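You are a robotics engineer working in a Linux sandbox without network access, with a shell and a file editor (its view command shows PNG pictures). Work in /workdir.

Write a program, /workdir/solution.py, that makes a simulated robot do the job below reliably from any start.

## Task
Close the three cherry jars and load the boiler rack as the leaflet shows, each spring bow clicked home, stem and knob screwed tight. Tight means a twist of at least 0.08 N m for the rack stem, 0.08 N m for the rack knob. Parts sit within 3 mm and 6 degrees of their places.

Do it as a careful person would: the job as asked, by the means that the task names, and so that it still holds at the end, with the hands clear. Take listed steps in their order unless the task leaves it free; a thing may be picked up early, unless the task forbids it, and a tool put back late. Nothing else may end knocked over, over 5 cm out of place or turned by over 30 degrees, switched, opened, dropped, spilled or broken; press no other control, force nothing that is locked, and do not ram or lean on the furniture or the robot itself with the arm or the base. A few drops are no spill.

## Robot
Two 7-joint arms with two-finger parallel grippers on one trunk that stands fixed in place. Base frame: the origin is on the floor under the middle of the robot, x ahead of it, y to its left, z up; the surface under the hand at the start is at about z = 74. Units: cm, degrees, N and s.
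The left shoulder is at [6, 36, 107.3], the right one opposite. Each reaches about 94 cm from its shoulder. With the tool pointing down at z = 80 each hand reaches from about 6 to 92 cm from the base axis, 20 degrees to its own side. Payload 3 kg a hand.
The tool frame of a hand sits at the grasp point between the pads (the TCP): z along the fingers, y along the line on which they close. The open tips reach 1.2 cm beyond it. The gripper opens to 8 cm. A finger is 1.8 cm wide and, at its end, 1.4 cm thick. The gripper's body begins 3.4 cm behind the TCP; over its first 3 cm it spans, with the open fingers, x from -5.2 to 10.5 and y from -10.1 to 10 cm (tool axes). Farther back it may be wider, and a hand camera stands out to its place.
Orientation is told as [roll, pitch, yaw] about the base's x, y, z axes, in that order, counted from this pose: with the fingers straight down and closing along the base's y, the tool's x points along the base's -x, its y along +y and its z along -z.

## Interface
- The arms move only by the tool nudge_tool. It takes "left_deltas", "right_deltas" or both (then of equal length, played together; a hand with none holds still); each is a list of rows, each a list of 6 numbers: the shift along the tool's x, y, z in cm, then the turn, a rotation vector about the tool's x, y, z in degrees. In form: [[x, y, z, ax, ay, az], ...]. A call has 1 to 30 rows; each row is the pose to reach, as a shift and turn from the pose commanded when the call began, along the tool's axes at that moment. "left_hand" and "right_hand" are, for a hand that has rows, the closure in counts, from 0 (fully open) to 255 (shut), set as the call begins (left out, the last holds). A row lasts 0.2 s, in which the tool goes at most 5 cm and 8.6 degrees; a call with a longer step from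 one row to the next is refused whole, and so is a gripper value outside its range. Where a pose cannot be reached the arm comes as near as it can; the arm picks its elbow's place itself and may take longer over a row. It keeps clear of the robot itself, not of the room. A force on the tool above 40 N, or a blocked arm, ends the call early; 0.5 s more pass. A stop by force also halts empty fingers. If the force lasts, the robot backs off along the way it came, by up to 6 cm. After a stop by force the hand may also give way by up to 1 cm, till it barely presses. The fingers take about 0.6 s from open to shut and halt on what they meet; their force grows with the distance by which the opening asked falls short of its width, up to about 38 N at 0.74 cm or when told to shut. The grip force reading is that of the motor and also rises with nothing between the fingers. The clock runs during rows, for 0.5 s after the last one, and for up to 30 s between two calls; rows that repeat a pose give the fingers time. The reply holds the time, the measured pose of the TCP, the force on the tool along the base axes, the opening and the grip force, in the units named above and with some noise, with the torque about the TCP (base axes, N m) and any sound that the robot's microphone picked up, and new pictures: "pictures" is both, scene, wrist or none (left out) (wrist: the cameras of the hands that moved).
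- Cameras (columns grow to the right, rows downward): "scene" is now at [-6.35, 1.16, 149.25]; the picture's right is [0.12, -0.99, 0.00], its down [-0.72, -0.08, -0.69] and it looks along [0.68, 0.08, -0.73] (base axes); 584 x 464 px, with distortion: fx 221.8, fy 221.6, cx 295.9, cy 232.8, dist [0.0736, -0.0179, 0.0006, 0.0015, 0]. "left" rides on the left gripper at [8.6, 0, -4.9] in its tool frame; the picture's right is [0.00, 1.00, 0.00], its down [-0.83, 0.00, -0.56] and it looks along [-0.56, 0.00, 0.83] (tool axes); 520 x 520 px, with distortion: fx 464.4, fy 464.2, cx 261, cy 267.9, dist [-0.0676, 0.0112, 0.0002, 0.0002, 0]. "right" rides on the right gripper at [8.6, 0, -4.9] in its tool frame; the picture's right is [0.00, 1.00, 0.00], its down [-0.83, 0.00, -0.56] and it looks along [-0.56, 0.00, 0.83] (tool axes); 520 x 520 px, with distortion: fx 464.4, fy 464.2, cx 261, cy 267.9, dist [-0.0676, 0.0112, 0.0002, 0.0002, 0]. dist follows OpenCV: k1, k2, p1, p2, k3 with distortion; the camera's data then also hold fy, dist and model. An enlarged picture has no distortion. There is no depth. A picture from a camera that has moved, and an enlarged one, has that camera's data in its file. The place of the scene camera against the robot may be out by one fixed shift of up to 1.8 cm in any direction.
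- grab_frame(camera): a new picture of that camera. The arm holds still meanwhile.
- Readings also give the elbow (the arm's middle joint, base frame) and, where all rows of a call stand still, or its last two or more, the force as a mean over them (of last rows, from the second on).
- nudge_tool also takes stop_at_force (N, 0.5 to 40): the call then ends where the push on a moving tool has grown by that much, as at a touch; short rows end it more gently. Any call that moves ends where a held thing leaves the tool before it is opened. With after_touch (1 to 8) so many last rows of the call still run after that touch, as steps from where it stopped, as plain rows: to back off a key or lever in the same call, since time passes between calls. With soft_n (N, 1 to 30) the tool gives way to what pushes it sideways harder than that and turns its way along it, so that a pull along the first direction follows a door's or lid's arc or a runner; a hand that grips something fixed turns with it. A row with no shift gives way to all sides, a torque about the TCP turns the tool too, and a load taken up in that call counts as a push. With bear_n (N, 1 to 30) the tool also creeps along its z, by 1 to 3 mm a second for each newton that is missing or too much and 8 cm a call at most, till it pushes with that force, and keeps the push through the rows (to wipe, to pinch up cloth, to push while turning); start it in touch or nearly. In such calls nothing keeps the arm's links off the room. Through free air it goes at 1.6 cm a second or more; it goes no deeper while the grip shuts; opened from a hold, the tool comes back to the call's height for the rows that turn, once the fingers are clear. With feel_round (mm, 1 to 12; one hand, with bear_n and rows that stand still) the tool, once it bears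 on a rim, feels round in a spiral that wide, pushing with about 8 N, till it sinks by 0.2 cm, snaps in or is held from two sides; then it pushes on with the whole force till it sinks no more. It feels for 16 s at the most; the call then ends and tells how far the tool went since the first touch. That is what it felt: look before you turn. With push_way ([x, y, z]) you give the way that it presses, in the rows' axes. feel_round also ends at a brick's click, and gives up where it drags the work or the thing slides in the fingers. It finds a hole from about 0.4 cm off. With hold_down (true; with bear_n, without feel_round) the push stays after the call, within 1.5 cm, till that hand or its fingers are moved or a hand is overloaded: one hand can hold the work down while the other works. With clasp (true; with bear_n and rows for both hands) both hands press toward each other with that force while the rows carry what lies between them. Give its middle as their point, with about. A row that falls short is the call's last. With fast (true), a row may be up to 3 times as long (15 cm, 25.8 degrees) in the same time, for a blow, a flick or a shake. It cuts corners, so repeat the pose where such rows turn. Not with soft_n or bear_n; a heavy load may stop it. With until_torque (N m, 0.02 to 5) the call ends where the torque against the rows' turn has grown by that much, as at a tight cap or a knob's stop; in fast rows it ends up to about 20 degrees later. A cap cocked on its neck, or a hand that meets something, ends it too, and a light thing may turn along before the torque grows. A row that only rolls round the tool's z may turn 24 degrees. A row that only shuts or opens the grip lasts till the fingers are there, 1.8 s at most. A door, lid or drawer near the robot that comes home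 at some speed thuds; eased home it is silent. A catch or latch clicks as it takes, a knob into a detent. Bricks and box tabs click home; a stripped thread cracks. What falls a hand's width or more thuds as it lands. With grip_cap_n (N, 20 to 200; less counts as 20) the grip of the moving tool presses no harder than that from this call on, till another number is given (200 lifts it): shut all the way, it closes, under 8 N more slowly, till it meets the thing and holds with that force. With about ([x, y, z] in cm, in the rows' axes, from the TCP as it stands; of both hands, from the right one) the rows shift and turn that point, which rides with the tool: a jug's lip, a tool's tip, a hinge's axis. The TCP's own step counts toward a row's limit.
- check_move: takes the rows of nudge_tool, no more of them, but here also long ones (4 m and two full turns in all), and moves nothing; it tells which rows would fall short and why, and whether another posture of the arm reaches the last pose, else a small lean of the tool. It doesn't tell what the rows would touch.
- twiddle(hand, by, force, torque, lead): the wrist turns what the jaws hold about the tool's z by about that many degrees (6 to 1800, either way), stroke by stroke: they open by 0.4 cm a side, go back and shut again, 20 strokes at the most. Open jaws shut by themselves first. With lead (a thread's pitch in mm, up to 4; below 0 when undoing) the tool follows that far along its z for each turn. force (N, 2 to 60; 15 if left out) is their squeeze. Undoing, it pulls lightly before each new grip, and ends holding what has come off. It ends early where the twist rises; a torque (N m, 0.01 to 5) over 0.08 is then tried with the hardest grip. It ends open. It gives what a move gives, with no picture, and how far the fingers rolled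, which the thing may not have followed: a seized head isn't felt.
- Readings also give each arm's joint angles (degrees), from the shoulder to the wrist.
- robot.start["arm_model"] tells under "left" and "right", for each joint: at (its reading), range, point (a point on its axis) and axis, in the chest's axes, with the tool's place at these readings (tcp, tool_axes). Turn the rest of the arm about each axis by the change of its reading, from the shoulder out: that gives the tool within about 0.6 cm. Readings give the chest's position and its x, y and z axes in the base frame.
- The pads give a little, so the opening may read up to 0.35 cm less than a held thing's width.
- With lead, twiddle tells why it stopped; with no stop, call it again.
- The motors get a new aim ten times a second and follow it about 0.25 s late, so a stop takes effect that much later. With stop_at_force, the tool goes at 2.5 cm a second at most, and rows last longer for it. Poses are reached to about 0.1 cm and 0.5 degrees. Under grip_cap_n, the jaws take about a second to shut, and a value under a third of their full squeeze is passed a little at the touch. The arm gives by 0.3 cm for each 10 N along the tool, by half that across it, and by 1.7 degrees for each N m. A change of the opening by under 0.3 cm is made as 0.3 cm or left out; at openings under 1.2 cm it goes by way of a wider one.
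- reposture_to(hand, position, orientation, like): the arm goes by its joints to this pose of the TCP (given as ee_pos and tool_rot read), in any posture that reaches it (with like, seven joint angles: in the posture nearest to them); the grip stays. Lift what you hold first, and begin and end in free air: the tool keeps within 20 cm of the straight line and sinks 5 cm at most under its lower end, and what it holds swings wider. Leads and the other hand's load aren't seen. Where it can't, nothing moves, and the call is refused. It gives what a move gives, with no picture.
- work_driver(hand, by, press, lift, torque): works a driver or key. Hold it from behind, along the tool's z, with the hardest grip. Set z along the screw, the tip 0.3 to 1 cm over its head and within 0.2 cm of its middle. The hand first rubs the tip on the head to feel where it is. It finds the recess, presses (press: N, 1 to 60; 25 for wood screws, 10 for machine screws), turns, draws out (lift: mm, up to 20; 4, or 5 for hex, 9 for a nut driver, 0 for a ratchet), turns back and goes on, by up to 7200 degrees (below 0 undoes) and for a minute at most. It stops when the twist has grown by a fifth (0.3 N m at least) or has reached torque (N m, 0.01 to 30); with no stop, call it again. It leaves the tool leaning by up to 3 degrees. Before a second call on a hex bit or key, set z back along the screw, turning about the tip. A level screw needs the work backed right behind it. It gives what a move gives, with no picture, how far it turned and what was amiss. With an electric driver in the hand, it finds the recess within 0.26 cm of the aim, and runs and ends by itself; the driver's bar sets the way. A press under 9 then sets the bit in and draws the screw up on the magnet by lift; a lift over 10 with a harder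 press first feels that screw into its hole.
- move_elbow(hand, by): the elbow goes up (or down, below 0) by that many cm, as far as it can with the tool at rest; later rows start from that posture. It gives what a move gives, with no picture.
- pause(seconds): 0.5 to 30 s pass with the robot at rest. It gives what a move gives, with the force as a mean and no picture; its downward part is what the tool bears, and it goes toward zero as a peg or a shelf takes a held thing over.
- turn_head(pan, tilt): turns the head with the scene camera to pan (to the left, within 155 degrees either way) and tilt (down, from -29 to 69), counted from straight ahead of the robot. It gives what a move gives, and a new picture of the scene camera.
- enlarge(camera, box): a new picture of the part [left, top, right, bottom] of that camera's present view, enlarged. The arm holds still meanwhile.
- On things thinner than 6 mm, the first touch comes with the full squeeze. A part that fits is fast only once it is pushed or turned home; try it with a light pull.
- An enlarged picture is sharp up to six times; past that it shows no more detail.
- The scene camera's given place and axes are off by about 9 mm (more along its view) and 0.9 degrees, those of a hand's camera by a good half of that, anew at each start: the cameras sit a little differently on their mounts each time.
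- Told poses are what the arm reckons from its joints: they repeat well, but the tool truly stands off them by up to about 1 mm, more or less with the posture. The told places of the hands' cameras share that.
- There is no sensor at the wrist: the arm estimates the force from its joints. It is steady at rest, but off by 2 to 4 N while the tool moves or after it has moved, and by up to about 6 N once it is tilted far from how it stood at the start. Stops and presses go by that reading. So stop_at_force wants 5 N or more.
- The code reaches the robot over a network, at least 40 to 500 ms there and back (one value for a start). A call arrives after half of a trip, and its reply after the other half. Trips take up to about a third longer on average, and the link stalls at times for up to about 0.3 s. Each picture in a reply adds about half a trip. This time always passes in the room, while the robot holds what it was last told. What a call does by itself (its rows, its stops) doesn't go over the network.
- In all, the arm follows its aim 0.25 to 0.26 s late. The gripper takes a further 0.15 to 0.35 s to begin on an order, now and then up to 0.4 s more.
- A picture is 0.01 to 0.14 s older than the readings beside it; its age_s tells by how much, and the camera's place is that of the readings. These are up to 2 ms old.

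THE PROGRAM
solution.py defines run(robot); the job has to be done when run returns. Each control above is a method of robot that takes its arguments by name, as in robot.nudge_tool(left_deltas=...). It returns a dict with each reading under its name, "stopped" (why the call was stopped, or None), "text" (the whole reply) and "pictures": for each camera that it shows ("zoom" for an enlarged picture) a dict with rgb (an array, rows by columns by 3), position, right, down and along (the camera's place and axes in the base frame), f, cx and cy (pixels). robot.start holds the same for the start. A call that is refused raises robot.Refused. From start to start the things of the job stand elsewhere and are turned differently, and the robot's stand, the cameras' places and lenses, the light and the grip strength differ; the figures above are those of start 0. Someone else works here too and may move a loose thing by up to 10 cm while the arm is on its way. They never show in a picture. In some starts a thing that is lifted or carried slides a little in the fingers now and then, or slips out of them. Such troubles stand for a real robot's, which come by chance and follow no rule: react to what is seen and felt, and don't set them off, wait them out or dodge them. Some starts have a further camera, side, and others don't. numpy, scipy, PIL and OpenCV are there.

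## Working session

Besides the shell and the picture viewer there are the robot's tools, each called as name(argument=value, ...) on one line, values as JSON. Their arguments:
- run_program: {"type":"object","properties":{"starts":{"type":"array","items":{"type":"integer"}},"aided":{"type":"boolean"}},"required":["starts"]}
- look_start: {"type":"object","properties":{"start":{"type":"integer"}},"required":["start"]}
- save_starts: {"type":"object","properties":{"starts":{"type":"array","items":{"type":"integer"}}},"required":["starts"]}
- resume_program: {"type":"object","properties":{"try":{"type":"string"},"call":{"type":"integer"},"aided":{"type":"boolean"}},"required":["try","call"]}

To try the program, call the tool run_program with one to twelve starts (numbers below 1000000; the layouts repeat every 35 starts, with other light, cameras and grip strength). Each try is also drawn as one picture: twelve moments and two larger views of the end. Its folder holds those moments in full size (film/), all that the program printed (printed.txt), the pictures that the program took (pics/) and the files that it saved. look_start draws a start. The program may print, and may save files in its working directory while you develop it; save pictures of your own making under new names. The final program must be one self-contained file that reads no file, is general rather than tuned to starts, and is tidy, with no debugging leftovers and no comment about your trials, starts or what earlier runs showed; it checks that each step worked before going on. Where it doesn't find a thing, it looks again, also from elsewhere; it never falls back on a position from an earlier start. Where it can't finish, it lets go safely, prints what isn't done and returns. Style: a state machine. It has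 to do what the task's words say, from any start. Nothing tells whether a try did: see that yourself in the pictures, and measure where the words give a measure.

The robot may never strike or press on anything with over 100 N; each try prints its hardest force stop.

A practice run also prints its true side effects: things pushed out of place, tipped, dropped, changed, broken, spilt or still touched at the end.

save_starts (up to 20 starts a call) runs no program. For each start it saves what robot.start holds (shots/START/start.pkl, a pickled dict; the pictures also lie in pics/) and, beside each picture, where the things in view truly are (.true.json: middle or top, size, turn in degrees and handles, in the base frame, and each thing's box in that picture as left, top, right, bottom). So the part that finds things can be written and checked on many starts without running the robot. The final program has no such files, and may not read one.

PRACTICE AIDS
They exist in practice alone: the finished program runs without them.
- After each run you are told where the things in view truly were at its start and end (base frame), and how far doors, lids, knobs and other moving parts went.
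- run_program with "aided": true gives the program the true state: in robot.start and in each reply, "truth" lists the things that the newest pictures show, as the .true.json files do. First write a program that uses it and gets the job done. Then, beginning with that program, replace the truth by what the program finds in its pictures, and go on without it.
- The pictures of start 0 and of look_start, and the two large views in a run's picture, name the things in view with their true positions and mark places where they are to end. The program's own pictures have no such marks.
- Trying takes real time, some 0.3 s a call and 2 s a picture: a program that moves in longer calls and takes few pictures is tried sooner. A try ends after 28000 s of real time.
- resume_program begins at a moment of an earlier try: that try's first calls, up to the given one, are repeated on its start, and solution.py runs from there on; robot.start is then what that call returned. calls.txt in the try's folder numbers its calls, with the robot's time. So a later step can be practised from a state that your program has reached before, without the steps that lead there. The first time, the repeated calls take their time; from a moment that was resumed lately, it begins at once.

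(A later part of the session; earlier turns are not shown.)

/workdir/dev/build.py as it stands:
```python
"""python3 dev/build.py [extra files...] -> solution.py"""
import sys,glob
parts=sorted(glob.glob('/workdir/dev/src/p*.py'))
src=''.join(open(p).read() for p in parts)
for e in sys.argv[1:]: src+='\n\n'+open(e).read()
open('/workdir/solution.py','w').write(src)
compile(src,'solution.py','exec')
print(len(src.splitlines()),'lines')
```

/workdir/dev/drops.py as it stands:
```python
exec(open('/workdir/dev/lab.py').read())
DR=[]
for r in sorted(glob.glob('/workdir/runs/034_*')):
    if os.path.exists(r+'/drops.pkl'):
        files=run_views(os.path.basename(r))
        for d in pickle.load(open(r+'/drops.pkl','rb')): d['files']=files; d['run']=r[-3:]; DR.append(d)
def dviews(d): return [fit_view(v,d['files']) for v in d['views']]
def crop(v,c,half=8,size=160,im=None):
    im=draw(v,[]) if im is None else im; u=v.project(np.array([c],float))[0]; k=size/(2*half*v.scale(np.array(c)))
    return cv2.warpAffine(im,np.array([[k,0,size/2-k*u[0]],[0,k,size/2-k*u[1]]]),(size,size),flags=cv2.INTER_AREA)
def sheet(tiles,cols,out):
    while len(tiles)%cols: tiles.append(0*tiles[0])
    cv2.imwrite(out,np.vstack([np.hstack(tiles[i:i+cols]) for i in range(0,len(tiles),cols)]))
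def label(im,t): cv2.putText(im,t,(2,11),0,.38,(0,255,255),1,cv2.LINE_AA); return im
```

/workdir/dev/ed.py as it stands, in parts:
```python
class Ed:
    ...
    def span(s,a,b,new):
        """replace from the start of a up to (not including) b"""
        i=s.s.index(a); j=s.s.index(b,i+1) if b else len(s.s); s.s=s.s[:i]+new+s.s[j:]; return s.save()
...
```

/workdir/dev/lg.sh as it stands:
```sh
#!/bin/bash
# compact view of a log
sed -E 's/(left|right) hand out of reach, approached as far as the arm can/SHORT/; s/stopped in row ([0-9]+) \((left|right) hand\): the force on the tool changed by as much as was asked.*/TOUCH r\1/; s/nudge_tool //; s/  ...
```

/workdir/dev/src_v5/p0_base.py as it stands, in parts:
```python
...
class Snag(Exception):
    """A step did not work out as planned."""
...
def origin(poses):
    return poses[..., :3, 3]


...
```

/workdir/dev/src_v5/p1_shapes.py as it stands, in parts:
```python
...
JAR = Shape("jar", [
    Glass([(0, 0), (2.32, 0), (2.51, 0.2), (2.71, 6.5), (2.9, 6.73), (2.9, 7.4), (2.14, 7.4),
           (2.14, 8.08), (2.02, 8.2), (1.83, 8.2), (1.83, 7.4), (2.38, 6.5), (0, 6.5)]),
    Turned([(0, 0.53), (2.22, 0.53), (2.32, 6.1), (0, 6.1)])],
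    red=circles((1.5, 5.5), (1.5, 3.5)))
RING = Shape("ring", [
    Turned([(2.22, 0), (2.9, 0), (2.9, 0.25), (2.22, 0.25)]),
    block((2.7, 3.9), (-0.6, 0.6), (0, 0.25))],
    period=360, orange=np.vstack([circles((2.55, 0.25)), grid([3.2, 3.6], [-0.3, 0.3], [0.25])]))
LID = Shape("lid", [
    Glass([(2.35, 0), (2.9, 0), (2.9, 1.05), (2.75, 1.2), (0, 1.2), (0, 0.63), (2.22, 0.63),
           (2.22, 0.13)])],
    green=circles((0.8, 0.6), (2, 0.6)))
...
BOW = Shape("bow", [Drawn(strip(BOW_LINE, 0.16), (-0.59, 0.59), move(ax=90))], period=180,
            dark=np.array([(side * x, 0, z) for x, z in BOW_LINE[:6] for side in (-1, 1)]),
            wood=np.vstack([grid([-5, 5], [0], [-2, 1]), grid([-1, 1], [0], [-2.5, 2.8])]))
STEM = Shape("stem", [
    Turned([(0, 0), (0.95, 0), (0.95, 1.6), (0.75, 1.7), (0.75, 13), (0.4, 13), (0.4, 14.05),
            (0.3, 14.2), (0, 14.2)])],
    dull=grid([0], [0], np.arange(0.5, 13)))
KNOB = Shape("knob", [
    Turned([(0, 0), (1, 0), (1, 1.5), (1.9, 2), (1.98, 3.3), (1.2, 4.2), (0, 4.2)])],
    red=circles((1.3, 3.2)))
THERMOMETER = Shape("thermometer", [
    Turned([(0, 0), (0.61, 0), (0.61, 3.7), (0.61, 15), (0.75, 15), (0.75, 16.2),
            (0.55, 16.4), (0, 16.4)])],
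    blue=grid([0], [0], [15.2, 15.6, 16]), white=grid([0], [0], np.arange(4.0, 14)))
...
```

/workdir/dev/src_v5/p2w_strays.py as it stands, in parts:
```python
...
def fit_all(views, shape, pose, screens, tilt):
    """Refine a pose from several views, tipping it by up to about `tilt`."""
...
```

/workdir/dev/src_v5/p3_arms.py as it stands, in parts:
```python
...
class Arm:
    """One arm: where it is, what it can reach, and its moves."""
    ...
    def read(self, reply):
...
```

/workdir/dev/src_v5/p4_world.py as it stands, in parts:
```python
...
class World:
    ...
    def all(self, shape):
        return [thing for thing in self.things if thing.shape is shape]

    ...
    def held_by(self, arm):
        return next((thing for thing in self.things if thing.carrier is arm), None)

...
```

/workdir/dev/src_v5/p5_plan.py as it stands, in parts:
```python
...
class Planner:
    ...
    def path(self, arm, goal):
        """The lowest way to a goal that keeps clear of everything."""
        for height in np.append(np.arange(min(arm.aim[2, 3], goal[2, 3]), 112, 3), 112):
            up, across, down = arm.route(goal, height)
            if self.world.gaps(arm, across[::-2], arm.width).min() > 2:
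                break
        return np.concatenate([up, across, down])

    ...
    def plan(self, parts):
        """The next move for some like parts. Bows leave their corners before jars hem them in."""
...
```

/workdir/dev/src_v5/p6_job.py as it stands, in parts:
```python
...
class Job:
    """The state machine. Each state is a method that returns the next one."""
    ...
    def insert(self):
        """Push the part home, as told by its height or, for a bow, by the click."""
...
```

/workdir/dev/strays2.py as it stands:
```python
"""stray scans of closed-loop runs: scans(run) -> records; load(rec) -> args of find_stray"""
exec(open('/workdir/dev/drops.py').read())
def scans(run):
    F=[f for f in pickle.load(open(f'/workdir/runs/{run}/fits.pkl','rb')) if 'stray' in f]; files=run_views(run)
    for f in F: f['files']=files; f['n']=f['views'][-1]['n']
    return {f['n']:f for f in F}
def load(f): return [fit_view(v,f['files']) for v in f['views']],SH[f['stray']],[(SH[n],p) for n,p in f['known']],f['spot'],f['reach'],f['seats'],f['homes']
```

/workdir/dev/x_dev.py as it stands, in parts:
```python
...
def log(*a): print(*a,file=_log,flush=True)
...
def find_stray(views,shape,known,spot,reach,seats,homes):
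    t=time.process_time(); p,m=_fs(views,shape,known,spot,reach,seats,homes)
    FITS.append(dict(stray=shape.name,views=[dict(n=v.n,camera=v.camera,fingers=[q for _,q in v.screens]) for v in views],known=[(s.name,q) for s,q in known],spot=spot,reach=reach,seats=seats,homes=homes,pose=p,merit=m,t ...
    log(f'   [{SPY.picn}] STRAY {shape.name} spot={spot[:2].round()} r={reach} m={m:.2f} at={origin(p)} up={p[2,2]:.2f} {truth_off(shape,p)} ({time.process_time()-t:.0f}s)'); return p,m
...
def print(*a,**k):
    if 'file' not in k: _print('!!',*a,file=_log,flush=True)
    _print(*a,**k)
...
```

```bash
cd /workdir; cat > /tmp/e.py <<'E'
import sys; sys.path.insert(0,'/workdir/dev'); from ed import Ed
Ed('p2w').span("    # The odds favour a flat rest","    trials += [(1.1,",'''
    def sits(pose, places):
        return any(norm((pose - at)[:, 2:]) < 1.5 and (pose - at)[2, 3] > -0.6 for at in places)

    # The odds favour a home, a flat rest, and a seat, where a part shows little: a lid hardly.
    trials = [(1.7 if sits(pose, seats) else 1.3 if sits(pose, homes) else 1,
               fit_all(bare, shape, pose, known, 15)) for pose in poses]
''')
E
python3 /tmp/e.py; cat > dev/x_drop3.py <<'E'
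# ---- practice of the recovery (dev only): opens the hand early in a lift or carry, then lets the job recover ----
ODDS={JAR:.45,RING:.35,LID:.3,BOW:.1,STEM:.7,KNOB:.6,THERMOMETER:.6}
RNG=None; TRIED=set(); PENDING=[None]
_grasp=Job.grasp
def grasp(self):
    global RNG
    if RNG is None: RNG=np.random.default_rng(int(abs(self.robot.start['left_ee_pos'][0]*1000+self.robot.start['right_ee_pos'][1]*77)))
    sh=self.plan.part.shape; key=(sh,sum(p.done for p in self.world.all(sh))); PENDING[0]=None
    if key not in TRIED and (self.plan.then or self.plan.seat.base):
        TRIED.add(key)
        if RNG.random()<ODDS[sh]: PENDING[0]='grasp' if RNG.random()<.3 else 'hand_over' if self.plan.then else 'carry'
    return _grasp(self)
grasp.__name__='grasp'; Job.grasp=grasp
_follow=Arm.follow
def follow(self,path,**k):
    if PENDING[0] and JOB.now==PENDING[0] and JOB.world.held_by(self) and len(path)>8 and 'stop_at_force' not in k:
        u=RNG.uniform(.3,.9) if PENDING[0]=='grasp' else RNG.uniform(0,.6); PENDING[0]=None; i=int(u*(len(path)-1)); _follow(self,path[:i+1],**k); part=JOB.world.held_by(self)
        log('   DROP',part.shape.name,JOB.now,'u=%.2f'%u,'from',origin(part.pose))
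        _follow(self,path[i:i+12],**k,**{self.name+'_hand':int(np.clip(255*(1-(self.width+1.2)/8),0,255))}); self.emptied=True
        raise Snag('dropped on purpose')
    return _follow(self,path,**k)
Arm.follow=follow
E
python3 dev/build.py dev/x_dev.py dev/x_drop3.py; cat > /tmp/t5.py <<'E'
exec(open('/workdir/dev/strays2.py').read())
S=scans('036_start150')
for n in (282,290):
    p,m=find_stray(*load(S[n])); print(origin(p),p[2,2],m)
E
python3 /tmp/t5.py
```

```text
2201 lines
[ 57.15 -18.04  76.38] 0.9989536386889004 0.5548326989118864
[ 57.15 -18.03  76.38] 0.9997279657729854 0.580779455975115
```

run_program(starts=[176,177,179,182,183,188,189,192], aided=true)

```text
start 176: the program ran to its end; ended at 1276 s after 383 calls; force stops 1, the hardest at 45 N; side effects: none; picture: runs/038_start176/film.png
truly, at the start (base frame, cm): boiler rack middle [61.4, 6.9, 76.3], turned 97.0 degrees; cherry jar middle [55.4, 39.0, 78.1], turned 10.0 degrees; rubber ring middle [50.2, -10.2, 76.5], turned 158.0 degrees; glass lid middle [58.5, -13.6, 77.0], turned -112.0 degrees; cherry jar middle [63.3, 27.8, 78.1], turned -168.0 degrees; rubber ring middle [47.0, -18.0, 76.5], turned 158.0 degrees; glass lid middle [55.2, -21.4, 77.0], turned -112.0 degrees; cherry jar middle [81.9, 28.8, 78.1], turned -8.0 degrees; rubber ring middle [43.8, -25.9, 76.5], turned 158.0 degrees; glass lid middle [52.0, -29.3, 77.0], turned -112.0 degrees; boiler thermometer middle [74.0, 37.0, 84.2], turned -90.0 degrees; spring bow middle [81.9, -2.0, 74.6], turned 121.0 degrees; spring bow middle [53.3, -39.9, 74.6], turned 33.0 degrees; spring bow middle [86.4, -19.5, 74.6], turned -137.0 degrees; rack stem middle [74.0, 23.0, 83.1], turned -90.0 degrees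; rack knob middle [74.0, 30.0, 78.1], turned -90.0 degrees
truly, at the end (base frame, cm): boiler rack middle [61.5, 6.9, 76.3], turned 97.0 degrees; cherry jar middle [63.8, 12.0, 79.3], turned 77.0 degrees; rubber ring middle [65.2, 1.9, 82.7], turned -53.0 degrees; glass lid middle [58.5, -13.6, 77.0], turned -112.0 degrees; cherry jar middle [55.8, 6.2, 79.3], turned 69.0 degrees; rubber ring middle [56.4, -0.4, 75.3], turned -114.0 degrees; glass lid middle [55.2, -21.4, 77.0], turned -112.0 degrees; cherry jar middle [64.9, 2.3, 79.3], turned 149.0 degrees; rubber ring middle [60.1, 2.7, 77.4], turned 103.0 degrees; glass lid middle [52.0, -29.3, 77.0], turned -112.0 degrees; boiler thermometer middle [74.0, 37.0, 84.2], turned -90.0 degrees; spring bow middle [81.9, -2.0, 74.6], turned 121.0 degrees; spring bow middle [68.5, -36.0, 74.6], turned -90.0 degrees; spring bow middle [35.5, 16.0, 74.6], turned 90.0 degrees; rack stem middle [74.0, 23.0, 83.1], turned -90.0 degrees; rack knob middle [74.0, 30.0, 78.1], turned -90.0 degrees
carry: dropped on purpose
carry: dropped on purpose
locate: the ring isn't where it was
locate: stopped in row 6 (left hand): the force on the tool passed its limit at 45 N (the readings are from after the stop); the commanded pose is now the measured one
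No hand can get a ring to its place.
Not in place: 1 x ring, 3 x lid, 3 x bow, 1 x stem, 1 x knob, 1 x thermometer.

start 177: the program ran to its end; ended at 2468 s after 712 calls; force stops 0; side effects: none; picture: runs/038_start177/film.png
truly, at the start (base frame, cm): boiler rack middle [55.5, 5.4, 76.3], turned 171.0 degrees; cherry jar middle [59.7, 30.5, 78.1], turned 168.0 degrees; rubber ring middle [48.1, -16.6, 76.5], turned -152.0 degrees; cherry jar middle [67.6, 24.4, 78.1], turned 91.0 degrees; rubber ring middle [52.1, -24.0, 76.5], turned -152.0 degrees; glass lid middle [59.9, -19.8, 77.0], turned -62.0 degrees; cherry jar middle [38.7, 19.6, 78.1], turned 110.0 degrees; rubber ring middle [56.1, -31.5, 76.5], turned -152.0 degrees; glass lid middle [64.0, -27.3, 77.0], turned -62.0 degrees; boiler thermometer middle [76.4, 25.2, 84.2], turned -92.0 degrees; spring bow middle [78.5, -1.8, 74.6], turned -144.0 degrees; spring bow middle [92.9, -32.9, 74.6], turned 8.0 degrees; spring bow middle [69.9, -43.0, 74.6], turned -141.0 degrees; rack stem middle [76.0, 11.2, 83.1], turned -92.0 degrees; rack knob middle [76.2, 18.2, 78.1], turned -92.0 degrees; lid holder middle [56.2, -21.8, 75.4], turned -62.0 degrees
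truly, at the end (base frame, cm): boiler rack middle [55.5, 5.3, 76.3], turned 171.0 degrees; cherry jar middle [60.8, 7.3, 79.3], turned 138.0 degrees; rubber ring middle [54.6, -0.8, 82.7], turned -100.0 degrees; glass lid middle [54.6, -0.3, 83.4], turned 34.0 degrees; cherry jar middle [54.7, -0.3, 79.3], turned -5.0 degrees; rubber ring middle [61.3, 7.5, 82.7], turned 21.0 degrees; glass lid middle [51.3, 9.0, 83.4], turned 94.0 degrees; cherry jar middle [51.2, 9.0, 79.3], turned 146.0 degrees; rubber ring middle [50.8, 9.4, 82.7], turned 141.0 degrees; glass lid middle [60.9, 7.3, 83.4], turned -41.0 degrees; boiler thermometer middle [48.6, 2.7, 83.4], turned -109.0 degrees; spring bow middle [60.8, 7.3, 83.3], turned 111.0 degrees; spring bow middle [51.2, 9.0, 83.3], turned -130.0 degrees; spring bow middle [54.7, -0.3, 83.3], turned -10.0 degrees; rack stem middle [55.5, 5.3, 82.9], turned 2.0 degrees; rack knob middle [55.5, 5.3, 90.9], turned 113.0 degrees
carry: dropped on purpose
carry: dropped on purpose
grasp: dropped on purpose
carry: dropped on purpose
The jars are closed and the rack is loaded.

start 179: the program ran to its end; ended at 2822 s after 759 calls; force stops 0; side effects: none; picture: runs/038_start179/film.png
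truly, at the start (base frame, cm): boiler rack middle [64.5, -3.9, 76.3], turned -18.0 degrees; cherry jar middle [41.0, 16.9, 78.1], turned 133.0 degrees; rubber ring middle [45.3, -26.5, 76.5], turned 172.0 degrees; glass lid middle [54.1, -27.8, 77.0], turned -98.0 degrees; cherry jar middle [77.1, 32.0, 78.1], turned -29.0 degrees; rubber ring middle [44.1, -35.0, 76.5], turned 172.0 degrees; glass lid middle [52.9, -36.2, 77.0], turned -98.0 degrees; cherry jar middle [76.9, 16.3, 78.1], turned 51.0 degrees; rubber ring middle [42.9, -43.4, 76.5], turned 172.0 degrees; glass lid middle [51.7, -44.6, 77.0], turned -98.0 degrees; boiler thermometer middle [60.6, 29.9, 84.2], turned -106.0 degrees; spring bow middle [75.5, -26.5, 74.6], turned 103.0 degrees; spring bow middle [66.9, -43.4, 74.6], turned -158.0 degrees; spring bow middle [68.8, -18.6, 74.6], turned 178.0 degrees; rack stem middle [56.6, 16.4, 83.1], turned -106.0 degrees; rack knob middle [58.6, 23.1, 78.1], turned -106.0 degrees
truly, at the end (base frame, cm): boiler rack middle [64.4, -3.9, 76.3], turned -18.0 degrees; cherry jar middle [68.3, -8.2, 79.3], turned -17.0 degrees; rubber ring middle [66.4, 1.7, 82.7], turned 71.0 degrees; glass lid middle [59.1, -5.2, 83.4], turned -139.0 degrees; cherry jar middle [66.3, 1.3, 79.3], turned 23.0 degrees; rubber ring middle [58.6, -5.3, 82.7], turned -169.0 degrees; glass lid middle [66.3, 1.3, 83.4], turned 8.0 degrees; cherry jar middle [59.1, -5.1, 79.3], turned -4.0 degrees; rubber ring middle [68.6, -8.6, 82.7], turned -48.0 degrees; glass lid middle [68.3, -8.1, 83.4], turned 84.0 degrees; boiler thermometer middle [71.6, -2.4, 83.4], turned 50.0 degrees; spring bow middle [66.3, 1.3, 83.3], turned -18.0 degrees; spring bow middle [59.1, -5.1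, 83.3], turned 102.0 degrees; spring bow middle [68.3, -8.2, 83.3], turned 42.0 degrees; rack stem middle [64.4, -3.9, 82.9], turned 43.0 degrees; rack knob middle [64.4, -3.9, 90.9], turned -108.0 degrees
carry: dropped on purpose
grasp: dropped on purpose
grasp: dropped on purpose
grasp: dropped on purpose
carry: dropped on purpose
carry: dropped on purpose
carry: dropped on purpose
The jars are closed and the rack is loaded.

start 182: the program ran to its end; ended at 2289 s after 728 calls; force stops 0; side effects: none; picture: runs/038_start182/film.png
truly, at the start (base frame, cm): boiler rack middle [55.9, 10.7, 76.3], turned -153.0 degrees; cherry jar middle [51.0, 32.2, 78.1], turned 132.0 degrees; rubber ring middle [64.3, -11.5, 76.5], turned -175.0 degrees; glass lid middle [73.2, -10.8, 77.0], turned -85.0 degrees; cherry jar middle [76.1, 9.3, 78.1], turned -16.0 degrees; rubber ring middle [65.0, -20.0, 76.5], turned -175.0 degrees; glass lid middle [73.9, -19.2, 77.0], turned -85.0 degrees; cherry jar middle [85.8, 34.6, 78.1], turned 40.0 degrees; rubber ring middle [65.7, -28.4, 76.5], turned -175.0 degrees; glass lid middle [74.6, -27.7, 77.0], turned -85.0 degrees; boiler thermometer middle [73.1, 39.2, 84.2], turned -84.0 degrees; spring bow middle [90.8, -24.8, 74.6], turned 39.0 degrees; spring bow middle [52.7, -12.9, 74.6], turned -84.0 degrees; spring bow middle [82.7, -0.8, 74.6], turned -33.0 degrees; rack stem middle [74.6, 25.3, 83.1], turned -84.0 degrees; rack knob middle [73.9, 32.3, 78.1], turned -84.0 degrees
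truly, at the end (base frame, cm): boiler rack middle [55.9, 10.7, 76.3], turned -153.0 degrees; cherry jar middle [59.1, 15.5, 79.3], turned -179.0 degrees; rubber ring middle [59.3, 15.9, 82.7], turned 57.0 degrees; glass lid middle [50.5, 11.1, 83.4], turned -66.0 degrees; cherry jar middle [58.6, 5.7, 79.3], turned 161.0 degrees; rubber ring middle [58.7, 5.3, 82.7], turned -64.0 degrees; glass lid middle [58.6, 5.7, 83.4], turned -169.0 degrees; cherry jar middle [50.4, 11.1, 79.3], turned 150.0 degrees; rubber ring middle [50.0, 11.1, 82.7], turned 177.0 degrees; glass lid middle [59.1, 15.5, 83.4], turned 151.0 degrees; boiler thermometer middle [73.1, 39.2, 84.2], turned -84.0 degrees; spring bow middle [41.4, 6.5, 76.1], turned 131.0 degrees; spring bow middle [58.6, 5.7, 83.3], turned -154.0 degrees; spring bow middle [50.4, 11.1, 83.3], turned -93.0 degrees; rack stem middle [74.6, 25.3, 83.1], turned -84.0 degrees; rack knob middle [73.9, 32.3, 78.1], turned -84.0 degrees
carry: dropped on purpose
grasp: the fingers ran into something short of the ring
carry: dropped on purpose
carry: dropped on purpose
hand_over: dropped on purpose
hand_over: dropped on purpose
No hand can get a bow to its place.
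Not in place: 1 x bow, 1 x stem, 1 x knob, 1 x thermometer.

start 183: the program ran to its end; ended at 2760 s after 789 calls; force stops 0; side effects: none; picture: runs/038_start183/film.png
truly, at the start (base frame, cm): boiler rack middle [54.8, 2.7, 76.3], turned -39.0 degrees; cherry jar middle [48.7, 25.8, 78.1], turned 56.0 degrees; rubber ring middle [49.0, -20.2, 76.5], turned -168.0 degrees; glass lid middle [57.8, -18.4, 77.0], turned -78.0 degrees; cherry jar middle [65.1, 20.7, 78.1], turned -6.0 degrees; rubber ring middle [50.8, -28.5, 76.5], turned -168.0 degrees; glass lid middle [59.5, -26.7, 77.0], turned -78.0 degrees; cherry jar middle [64.1, 34.7, 78.1], turned -30.0 degrees; rubber ring middle [52.6, -36.9, 76.5], turned -168.0 degrees; glass lid middle [61.3, -35.0, 77.0], turned -78.0 degrees; boiler thermometer middle [82.3, 35.1, 84.2], turned -111.0 degrees; spring bow middle [72.1, -25.2, 74.6], turned 96.0 degrees; spring bow middle [73.0, -40.7, 74.6], turned 44.0 degrees; spring bow middle [86.3, -29.5, 74.6], turned 80.0 degrees; rack stem middle [77.1, 22.0, 83.1], turned -111.0 degrees; rack knob middle [79.7, 28.6, 78.1], turned -111.0 degrees
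truly, at the end (base frame, cm): boiler rack middle [54.8, 2.7, 76.3], turned -39.0 degrees; cherry jar middle [49.4, 3.7, 79.3], turned 46.0 degrees; rubber ring middle [58.8, 7.4, 82.7], turned 52.0 degrees; glass lid middle [49.5, 3.6, 83.4], turned -2.0 degrees; cherry jar middle [58.5, 7.1, 79.3], turned 113.0 degrees; rubber ring middle [57.1, -3.1, 82.7], turned -69.0 degrees; glass lid middle [56.9, -2.6, 83.4], turned 49.0 degrees; cherry jar middle [56.9, -2.6, 79.3], turned 178.0 degrees; rubber ring middle [48.9, 3.8, 82.7], turned 170.0 degrees; glass lid middle [58.5, 7.0, 83.4], turned -21.0 degrees; boiler thermometer middle [62.1, 1.6, 83.4], turned 161.0 degrees; spring bow middle [56.9, -2.6, 83.3], turned 21.0 degrees; spring bow middle [58.5, 7.1, 83.3], turned 140.0 degrees; spring bow middle [49.4, 3.7, 83.3], turned -99.0 degrees; rack stem middle [54.8, 2.7, 82.9], turned -33.0 degrees; rack knob middle [54.8, 2.7, 90.9], turned 19.0 degrees
carry: dropped on purpose
grasp: the fingers ran into something short of the ring
grasp: the fingers missed the ring
grasp: dropped on purpose
insert: the lid didn't go home
carry: dropped on purpose
locate: the bow isn't where it was
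carry: dropped on purpose
carry: dropped on purpose
carry: dropped on purpose
The jars are closed and the rack is loaded.

start 188: the program ran to its end; ended at 2714 s after 776 calls; force stops 0; side effects: none; picture: runs/038_start188/film.png
truly, at the start (base frame, cm): boiler rack middle [72.3, 15.1, 76.3], turned -110.0 degrees; cherry jar middle [53.2, 27.7, 78.1], turned 9.0 degrees; rubber ring middle [58.8, -3.5, 76.5], turned 180.0 degrees; glass lid middle [67.7, -3.5, 77.0], turned -90.0 degrees; cherry jar middle [61.0, 46.8, 78.1], turned -97.0 degrees; rubber ring middle [58.8, -12.0, 76.5], turned 180.0 degrees; glass lid middle [67.7, -12.0, 77.0], turned -90.0 degrees; cherry jar middle [78.6, 61.4, 78.1], turned 43.0 degrees; rubber ring middle [58.8, -20.5, 76.5], turned 180.0 degrees; glass lid middle [67.7, -20.5, 77.0], turned -90.0 degrees; boiler thermometer middle [73.6, 48.7, 84.2], turned -86.0 degrees; spring bow middle [42.1, 3.1, 74.6], turned 6.0 degrees; spring bow middle [45.8, 13.6, 74.6], turned 105.0 degrees; spring bow middle [81.1, -26.6, 74.6], turned 69.0 degrees; rack stem middle [74.7, 34.8, 83.1], turned -86.0 degrees; rack knob middle [74.2, 41.7, 78.1], turned -86.0 degrees
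truly, at the end (base frame, cm): boiler rack middle [72.2, 15.0, 76.3], turned -110.0 degrees; cherry jar middle [77.5, 13.2, 79.3], turned -126.0 degrees; rubber ring middle [78.0, 13.1, 82.7], turned -18.0 degrees; glass lid middle [71.4, 20.6, 83.4], turned -139.0 degrees; cherry jar middle [71.3, 20.5, 79.3], turned -133.0 degrees; rubber ring middle [67.7, 11.1, 82.7], turned -139.0 degrees; glass lid middle [68.1, 11.4, 83.4], turned 75.0 degrees; cherry jar middle [68.1, 11.4, 79.3], turned -22.0 degrees; rubber ring middle [71.2, 21.0, 82.7], turned 101.0 degrees; glass lid middle [77.5, 13.2, 83.4], turned -32.0 degrees; boiler thermometer middle [73.6, 7.8, 83.4], turned 33.0 degrees; spring bow middle [77.5, 13.2, 83.3], turned 72.0 degrees; spring bow middle [68.1, 11.4, 83.3], turned 130.0 degrees; spring bow middle [71.3, 20.5, 83.3], turned 10.0 degrees; rack stem middle [72.2, 15.0, 82.9], turned -21.0 degrees; rack knob middle [72.2, 15.0, 90.9], turned -140.0 degrees
carry: dropped on purpose
carry: dropped on purpose
carry: dropped on purpose
carry: dropped on purpose
carry: dropped on purpose
The jars are closed and the rack is loaded.

start 189: the program ran to its end; ended at 3047 s after 816 calls; force stops 0; side effects: jar lid was dropped, not set down; jar glass was dropped, not set down; jar stem was dropped, not set down; picture: runs/038_start189/film.png
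truly, at the start (base frame, cm): boiler rack middle [61.2, 7.2, 76.3], turned -4.0 degrees; cherry jar middle [44.7, 11.6, 78.1], turned 98.0 degrees; rubber ring middle [41.5, -15.0, 76.5], turned -160.0 degrees; glass lid middle [49.9, -11.9, 77.0], turned -70.0 degrees; cherry jar middle [36.5, 32.2, 78.1], turned 158.0 degrees; rubber ring middle [44.4, -23.0, 76.5], turned -160.0 degrees; glass lid middle [52.8, -19.9, 77.0], turned -70.0 degrees; cherry jar middle [45.9, 38.4, 78.1], turned -101.0 degrees; rubber ring middle [47.4, -30.9, 76.5], turned -160.0 degrees; glass lid middle [55.7, -27.9, 77.0], turned -70.0 degrees; boiler thermometer middle [69.5, 37.7, 84.2], turned -101.0 degrees; spring bow middle [70.1, -36.8, 74.6], turned -10.0 degrees; spring bow middle [75.4, -7.5, 74.6], turned 94.0 degrees; spring bow middle [78.0, -19.9, 74.6], turned -84.0 degrees; rack stem middle [66.9, 23.9, 83.1], turned -101.0 degrees; rack knob middle [68.2, 30.8, 78.1], turned -101.0 degrees
truly, at the end (base frame, cm): boiler rack middle [56.7, 2.6, 76.3], turned -5.0 degrees; cherry jar middle [61.4, -0.6, 79.3], turned 120.0 degrees; rubber ring middle [61.8, -0.9, 82.7], turned -34.0 degrees; cherry jar middle [57.3, 8.1, 79.3], turned 90.0 degrees; rubber ring middle [51.2, -0.1, 82.7], turned -155.0 degrees; cherry jar middle [51.6, 0.1, 79.3], turned -83.0 degrees; rubber ring middle [57.3, 8.7, 82.7], turned 85.0 degrees; glass lid middle [51.7, 0.2, 83.4], turned -179.0 degrees; boiler thermometer middle [72.3, 28.5, 74.7], turned 163.0 degrees; spring bow middle [51.6, 0.1, 83.3], turned -65.0 degrees; spring bow middle [61.4, -0.6, 83.3], turned 55.0 degrees; spring bow middle [57.3, 8.1, 83.3], turned -5.0 degrees; rack stem middle [56.7, 2.6,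 82.9], turned 87.0 degrees; rack knob middle [56.7, 2.6, 90.9], turned -25.0 degrees
calibrate: the rack isn't where it was
grasp: dropped on purpose
carry: dropped on purpose
carry: dropped on purpose
grasp: dropped on purpose
carry: dropped on purpose
carry: dropped on purpose
carry: dropped on purpose
carry: dropped on purpose
carry: dropped on purpose
No hand can get a thermometer to its place.
Not in place: 1 x thermometer.

start 192: the program ran to its end; ended at 2233 s after 689 calls; force stops 0; side effects: none; picture: runs/038_start192/film.png
truly, at the start (base frame, cm): boiler rack middle [61.6, 7.1, 76.3], turned 178.0 degrees; cherry jar middle [41.0, 2.3, 78.1], turned -143.0 degrees; rubber ring middle [47.2, -10.2, 76.5], turned -176.0 degrees; glass lid middle [56.1, -9.5, 77.0], turned -86.0 degrees; cherry jar middle [41.5, 22.1, 78.1], turned 94.0 degrees; rubber ring middle [47.8, -18.6, 76.5], turned -176.0 degrees; glass lid middle [56.7, -18.0, 77.0], turned -86.0 degrees; cherry jar middle [62.3, 33.5, 78.1], turned 32.0 degrees; rubber ring middle [48.4, -27.1, 76.5], turned -176.0 degrees; glass lid middle [57.3, -26.5, 77.0], turned -86.0 degrees; boiler thermometer middle [74.3, 40.7, 84.2], turned -75.0 degrees; spring bow middle [77.9, 4.7, 74.6], turned -97.0 degrees; spring bow middle [79.1, -10.6, 74.6], turned -93.0 degrees; spring bow middle [76.0, -30.2, 74.6], turned -178.0 degrees; rack stem middle [78.0, 27.2, 83.1], turned -75.0 degrees; rack knob middle [76.1, 34.0, 78.1], turned -75.0 degrees
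truly, at the end (base frame, cm): boiler rack middle [61.6, 7.1, 76.3], turned 178.0 degrees; cherry jar middle [61.5, 1.5, 79.3], turned 141.0 degrees; rubber ring middle [56.5, 10.3, 82.7], turned 148.0 degrees; cherry jar middle [56.9, 10.1, 79.3], turned 122.0 degrees; rubber ring middle [66.8, 9.8, 82.7], turned 28.0 degrees; glass lid middle [61.6, 1.6, 83.4], turned -170.0 degrees; cherry jar middle [66.4, 9.6, 79.3], turned -58.0 degrees; rubber ring middle [61.5, 1.0, 82.7], turned -92.0 degrees; glass lid middle [66.4, 9.6, 83.4], turned -92.0 degrees; boiler thermometer middle [74.3, 40.7, 84.2], turned -75.0 degrees; spring bow middle [61.5, 1.5, 83.3], turned -2.0 degrees; spring bow middle [66.4, 9.6, 83.3], turned 118.0 degrees; spring bow middle [56.9, 10.1, 83.3], turned 58.0 degrees; rack stem middle [76.3, 17.7, 74.8], turned 127.0 degrees; rack knob middle [76.1, 34.0, 78.1], turned -75.0 degrees
carry: dropped on purpose
grasp: dropped on purpose
grasp: dropped on purpose
carry: dropped on purpose
grasp: the fingers ran into something short of the stem
grasp: the fingers ran into something short of the stem
grasp: the fingers ran into something short of the stem
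No hand can get a stem to its place.
Not in place: 1 x stem, 1 x knob, 1 x thermometer.
```

```bash
cd /workdir; for s in 176 177 179 182 183 188 189 192; do echo "$s: $(grep -E 'DROP|thud' runs/038_start$s/log.txt | sed -E 's/.*DROP ([a-z]+) .* ([0-9.]+) *\]/\1 \2/; s/.*thud.*/THUD/' | paste -sd' ')"; done; dev/lg.sh runs/038_start189/log.txt | grep -E "DROP|STRAY|PLAN|!!|TOUCH" | tail -32 | cut -c1-150
```

```text
176: jar 81.96 ring 84.67
177: jar 87.98 THUD jar 79.32 ring 80.89 stem 86.43 THUD
179: jar 85.02 THUD jar 78.03 ring 80. ring 79.75 lid 83.58 THUD lid 81.97 knob 89.21 THUD
182: ring 85.1 ring 86.17 THUD lid 83.72 lid 90.17 THUD bow 87.36 THUD
183: ring 83.27 lid 79.02 lid 83.08 stem 89.94 THUD knob 82.03 thermometer 81.47 THUD
188: jar 81.74 THUD jar 87.99 THUD lid 83.9 stem 81.92 thermometer 96. THUD
189: jar 77.08 jar 79.45 jar 87.96 THUD ring 78.9 lid 84.42 lid 86.72 THUD stem 89.94 THUD knob 87.6 THUD thermometer 81.74
192: jar 79.9 ring 78.72 lid 79.09 stem 89.93 THUD
 [455] left p=[51.84, .33, 84.39] F=[-.2, -.3, 1.5] w=5.67 TOUCH r10
 PLAN lid at [52.86 -10.19 75.68] right cost=4.0 tilt=25 roll=10 i=21 
 DROP lid carry u=.29 from [53.98 -9.04 86.72]
!! carry: dropped on purpose
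 [487] STRAY lid spot=[57. -6.] r=20 m=.38 at=[54.49 -8.12 76.25] up=-1.00 err=[.08 .07 -.15] tilt=1.2/0 (24s)
 [495] STRAY lid spot=[54. -8.] r=6 m=.47 at=[54.48 -8.14 75.21] up=1.00 err=[.07 .06 .01] tilt=.9/0 (13s)
 PLAN lid at [54.48 -8.14 75.21] right cost=10.9 tilt=1 roll=-9 i=15 
 [512] right p=[61.54, -.47, 84.24] F=[.8, -1.0, -.5] w=5.67 TOUCH r11
 PLAN bow at [77.16 -19.92 74.6] right cost=.8 tilt=0 roll=129 i=0 handover
 PLAN bow at [70. -37.7 74.6] right cost=1.2 tilt=0 roll=-145 i=0 handover
 PLAN bow at [76.36 -7.3 74.6] right cost=1.2 tilt=0 roll=-63 i=0 handover
 PLAN stem at [67.01 23.91 76.] left cost=.2 tilt=0 roll=-0 i=15 
 DROP stem carry u=.17 from [66.91 23.86 89.94]
!! carry: dropped on purpose
 [660] STRAY stem spot=[65. 18.] r=20 m=.48 at=[67.06 21.48 77.27] up=-.13 err=[.52 .09 .18] tilt=82.8/95 (11s)
 [667] STRAY stem spot=[66. 15.] r=6 m=.47 at=[67.05 21.34 77.48] up=-.13 err=[.29 -0. .34] tilt=82.4/95 (9s)
 PLAN stem at [67.05 21.34 77.48] left cost=.4 tilt=8 roll=-29 i=1 handover
 [703] right p=[56.7, 2.74, 88.07] F=[.4, -.5, -.2] w=1.43 TOUCH r12
 PLAN knob at [68.32 30.78 76.] left cost=2.4 tilt=0 roll=125 i=5 
 DROP knob carry u=.16 from [67.78 28. 87.6]
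!! carry: dropped on purpose
 [732] STRAY knob spot=[67. 24.] r=20 m=.83 at=[73.88 23.48 78.24] up=-1.00 err=[.17 .09 .04] tilt=.3/180 (21s)
 [739] STRAY knob spot=[74. 23.] r=6 m=.87 at=[73.85 23.43 78.23] up=-1.00 err=[.15 .04 .03] tilt=.2/180 (8s)
 PLAN knob at [73.85 23.43 78.23] left cost=.4 tilt=0 roll=39 i=18 handover
 [773] right p=[56.72, 2.67, 92.66] F=[.7, -.4, .1] w=3.82 TOUCH r7
 PLAN thermometer at [69.58 37.77 76.] left cost=1.3 tilt=0 roll=118 i=5 
 DROP thermometer carry u=.50 from [68.63 21.58 81.74]
!! carry: dropped on purpose
 [807] STRAY thermometer spot=[68. 18.] r=20 m=.57 at=[70.04 20.62 74.61] up=.01 err=[.06 -.01 -.01] tilt=89.4/89 (19s)
 [815] STRAY thermometer spot=[73. 30.] r=6 m=.55 at=[70.05 20.64 74.51] up=.01 err=[.07 .01 -.09] tilt=89.3/89 (7s)
!! No hand can get a thermometer to its place.
!! Not in place: 1 x thermometer.
```

```bash
cd /workdir; wc -l dev/src/*; ls runs | tail -5
```

```text
    93 dev/src/p0_base.py
   263 dev/src/p1_shapes.py
   360 dev/src/p2_vision.py
   137 dev/src/p2w_strays.py
   196 dev/src/p3_arms.py
   223 dev/src/p4_world.py
   331 dev/src/p5_plan.py
   488 dev/src/p6_job.py
  2091 total
038_start182
038_start183
038_start188
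038_start189
038_start192
```

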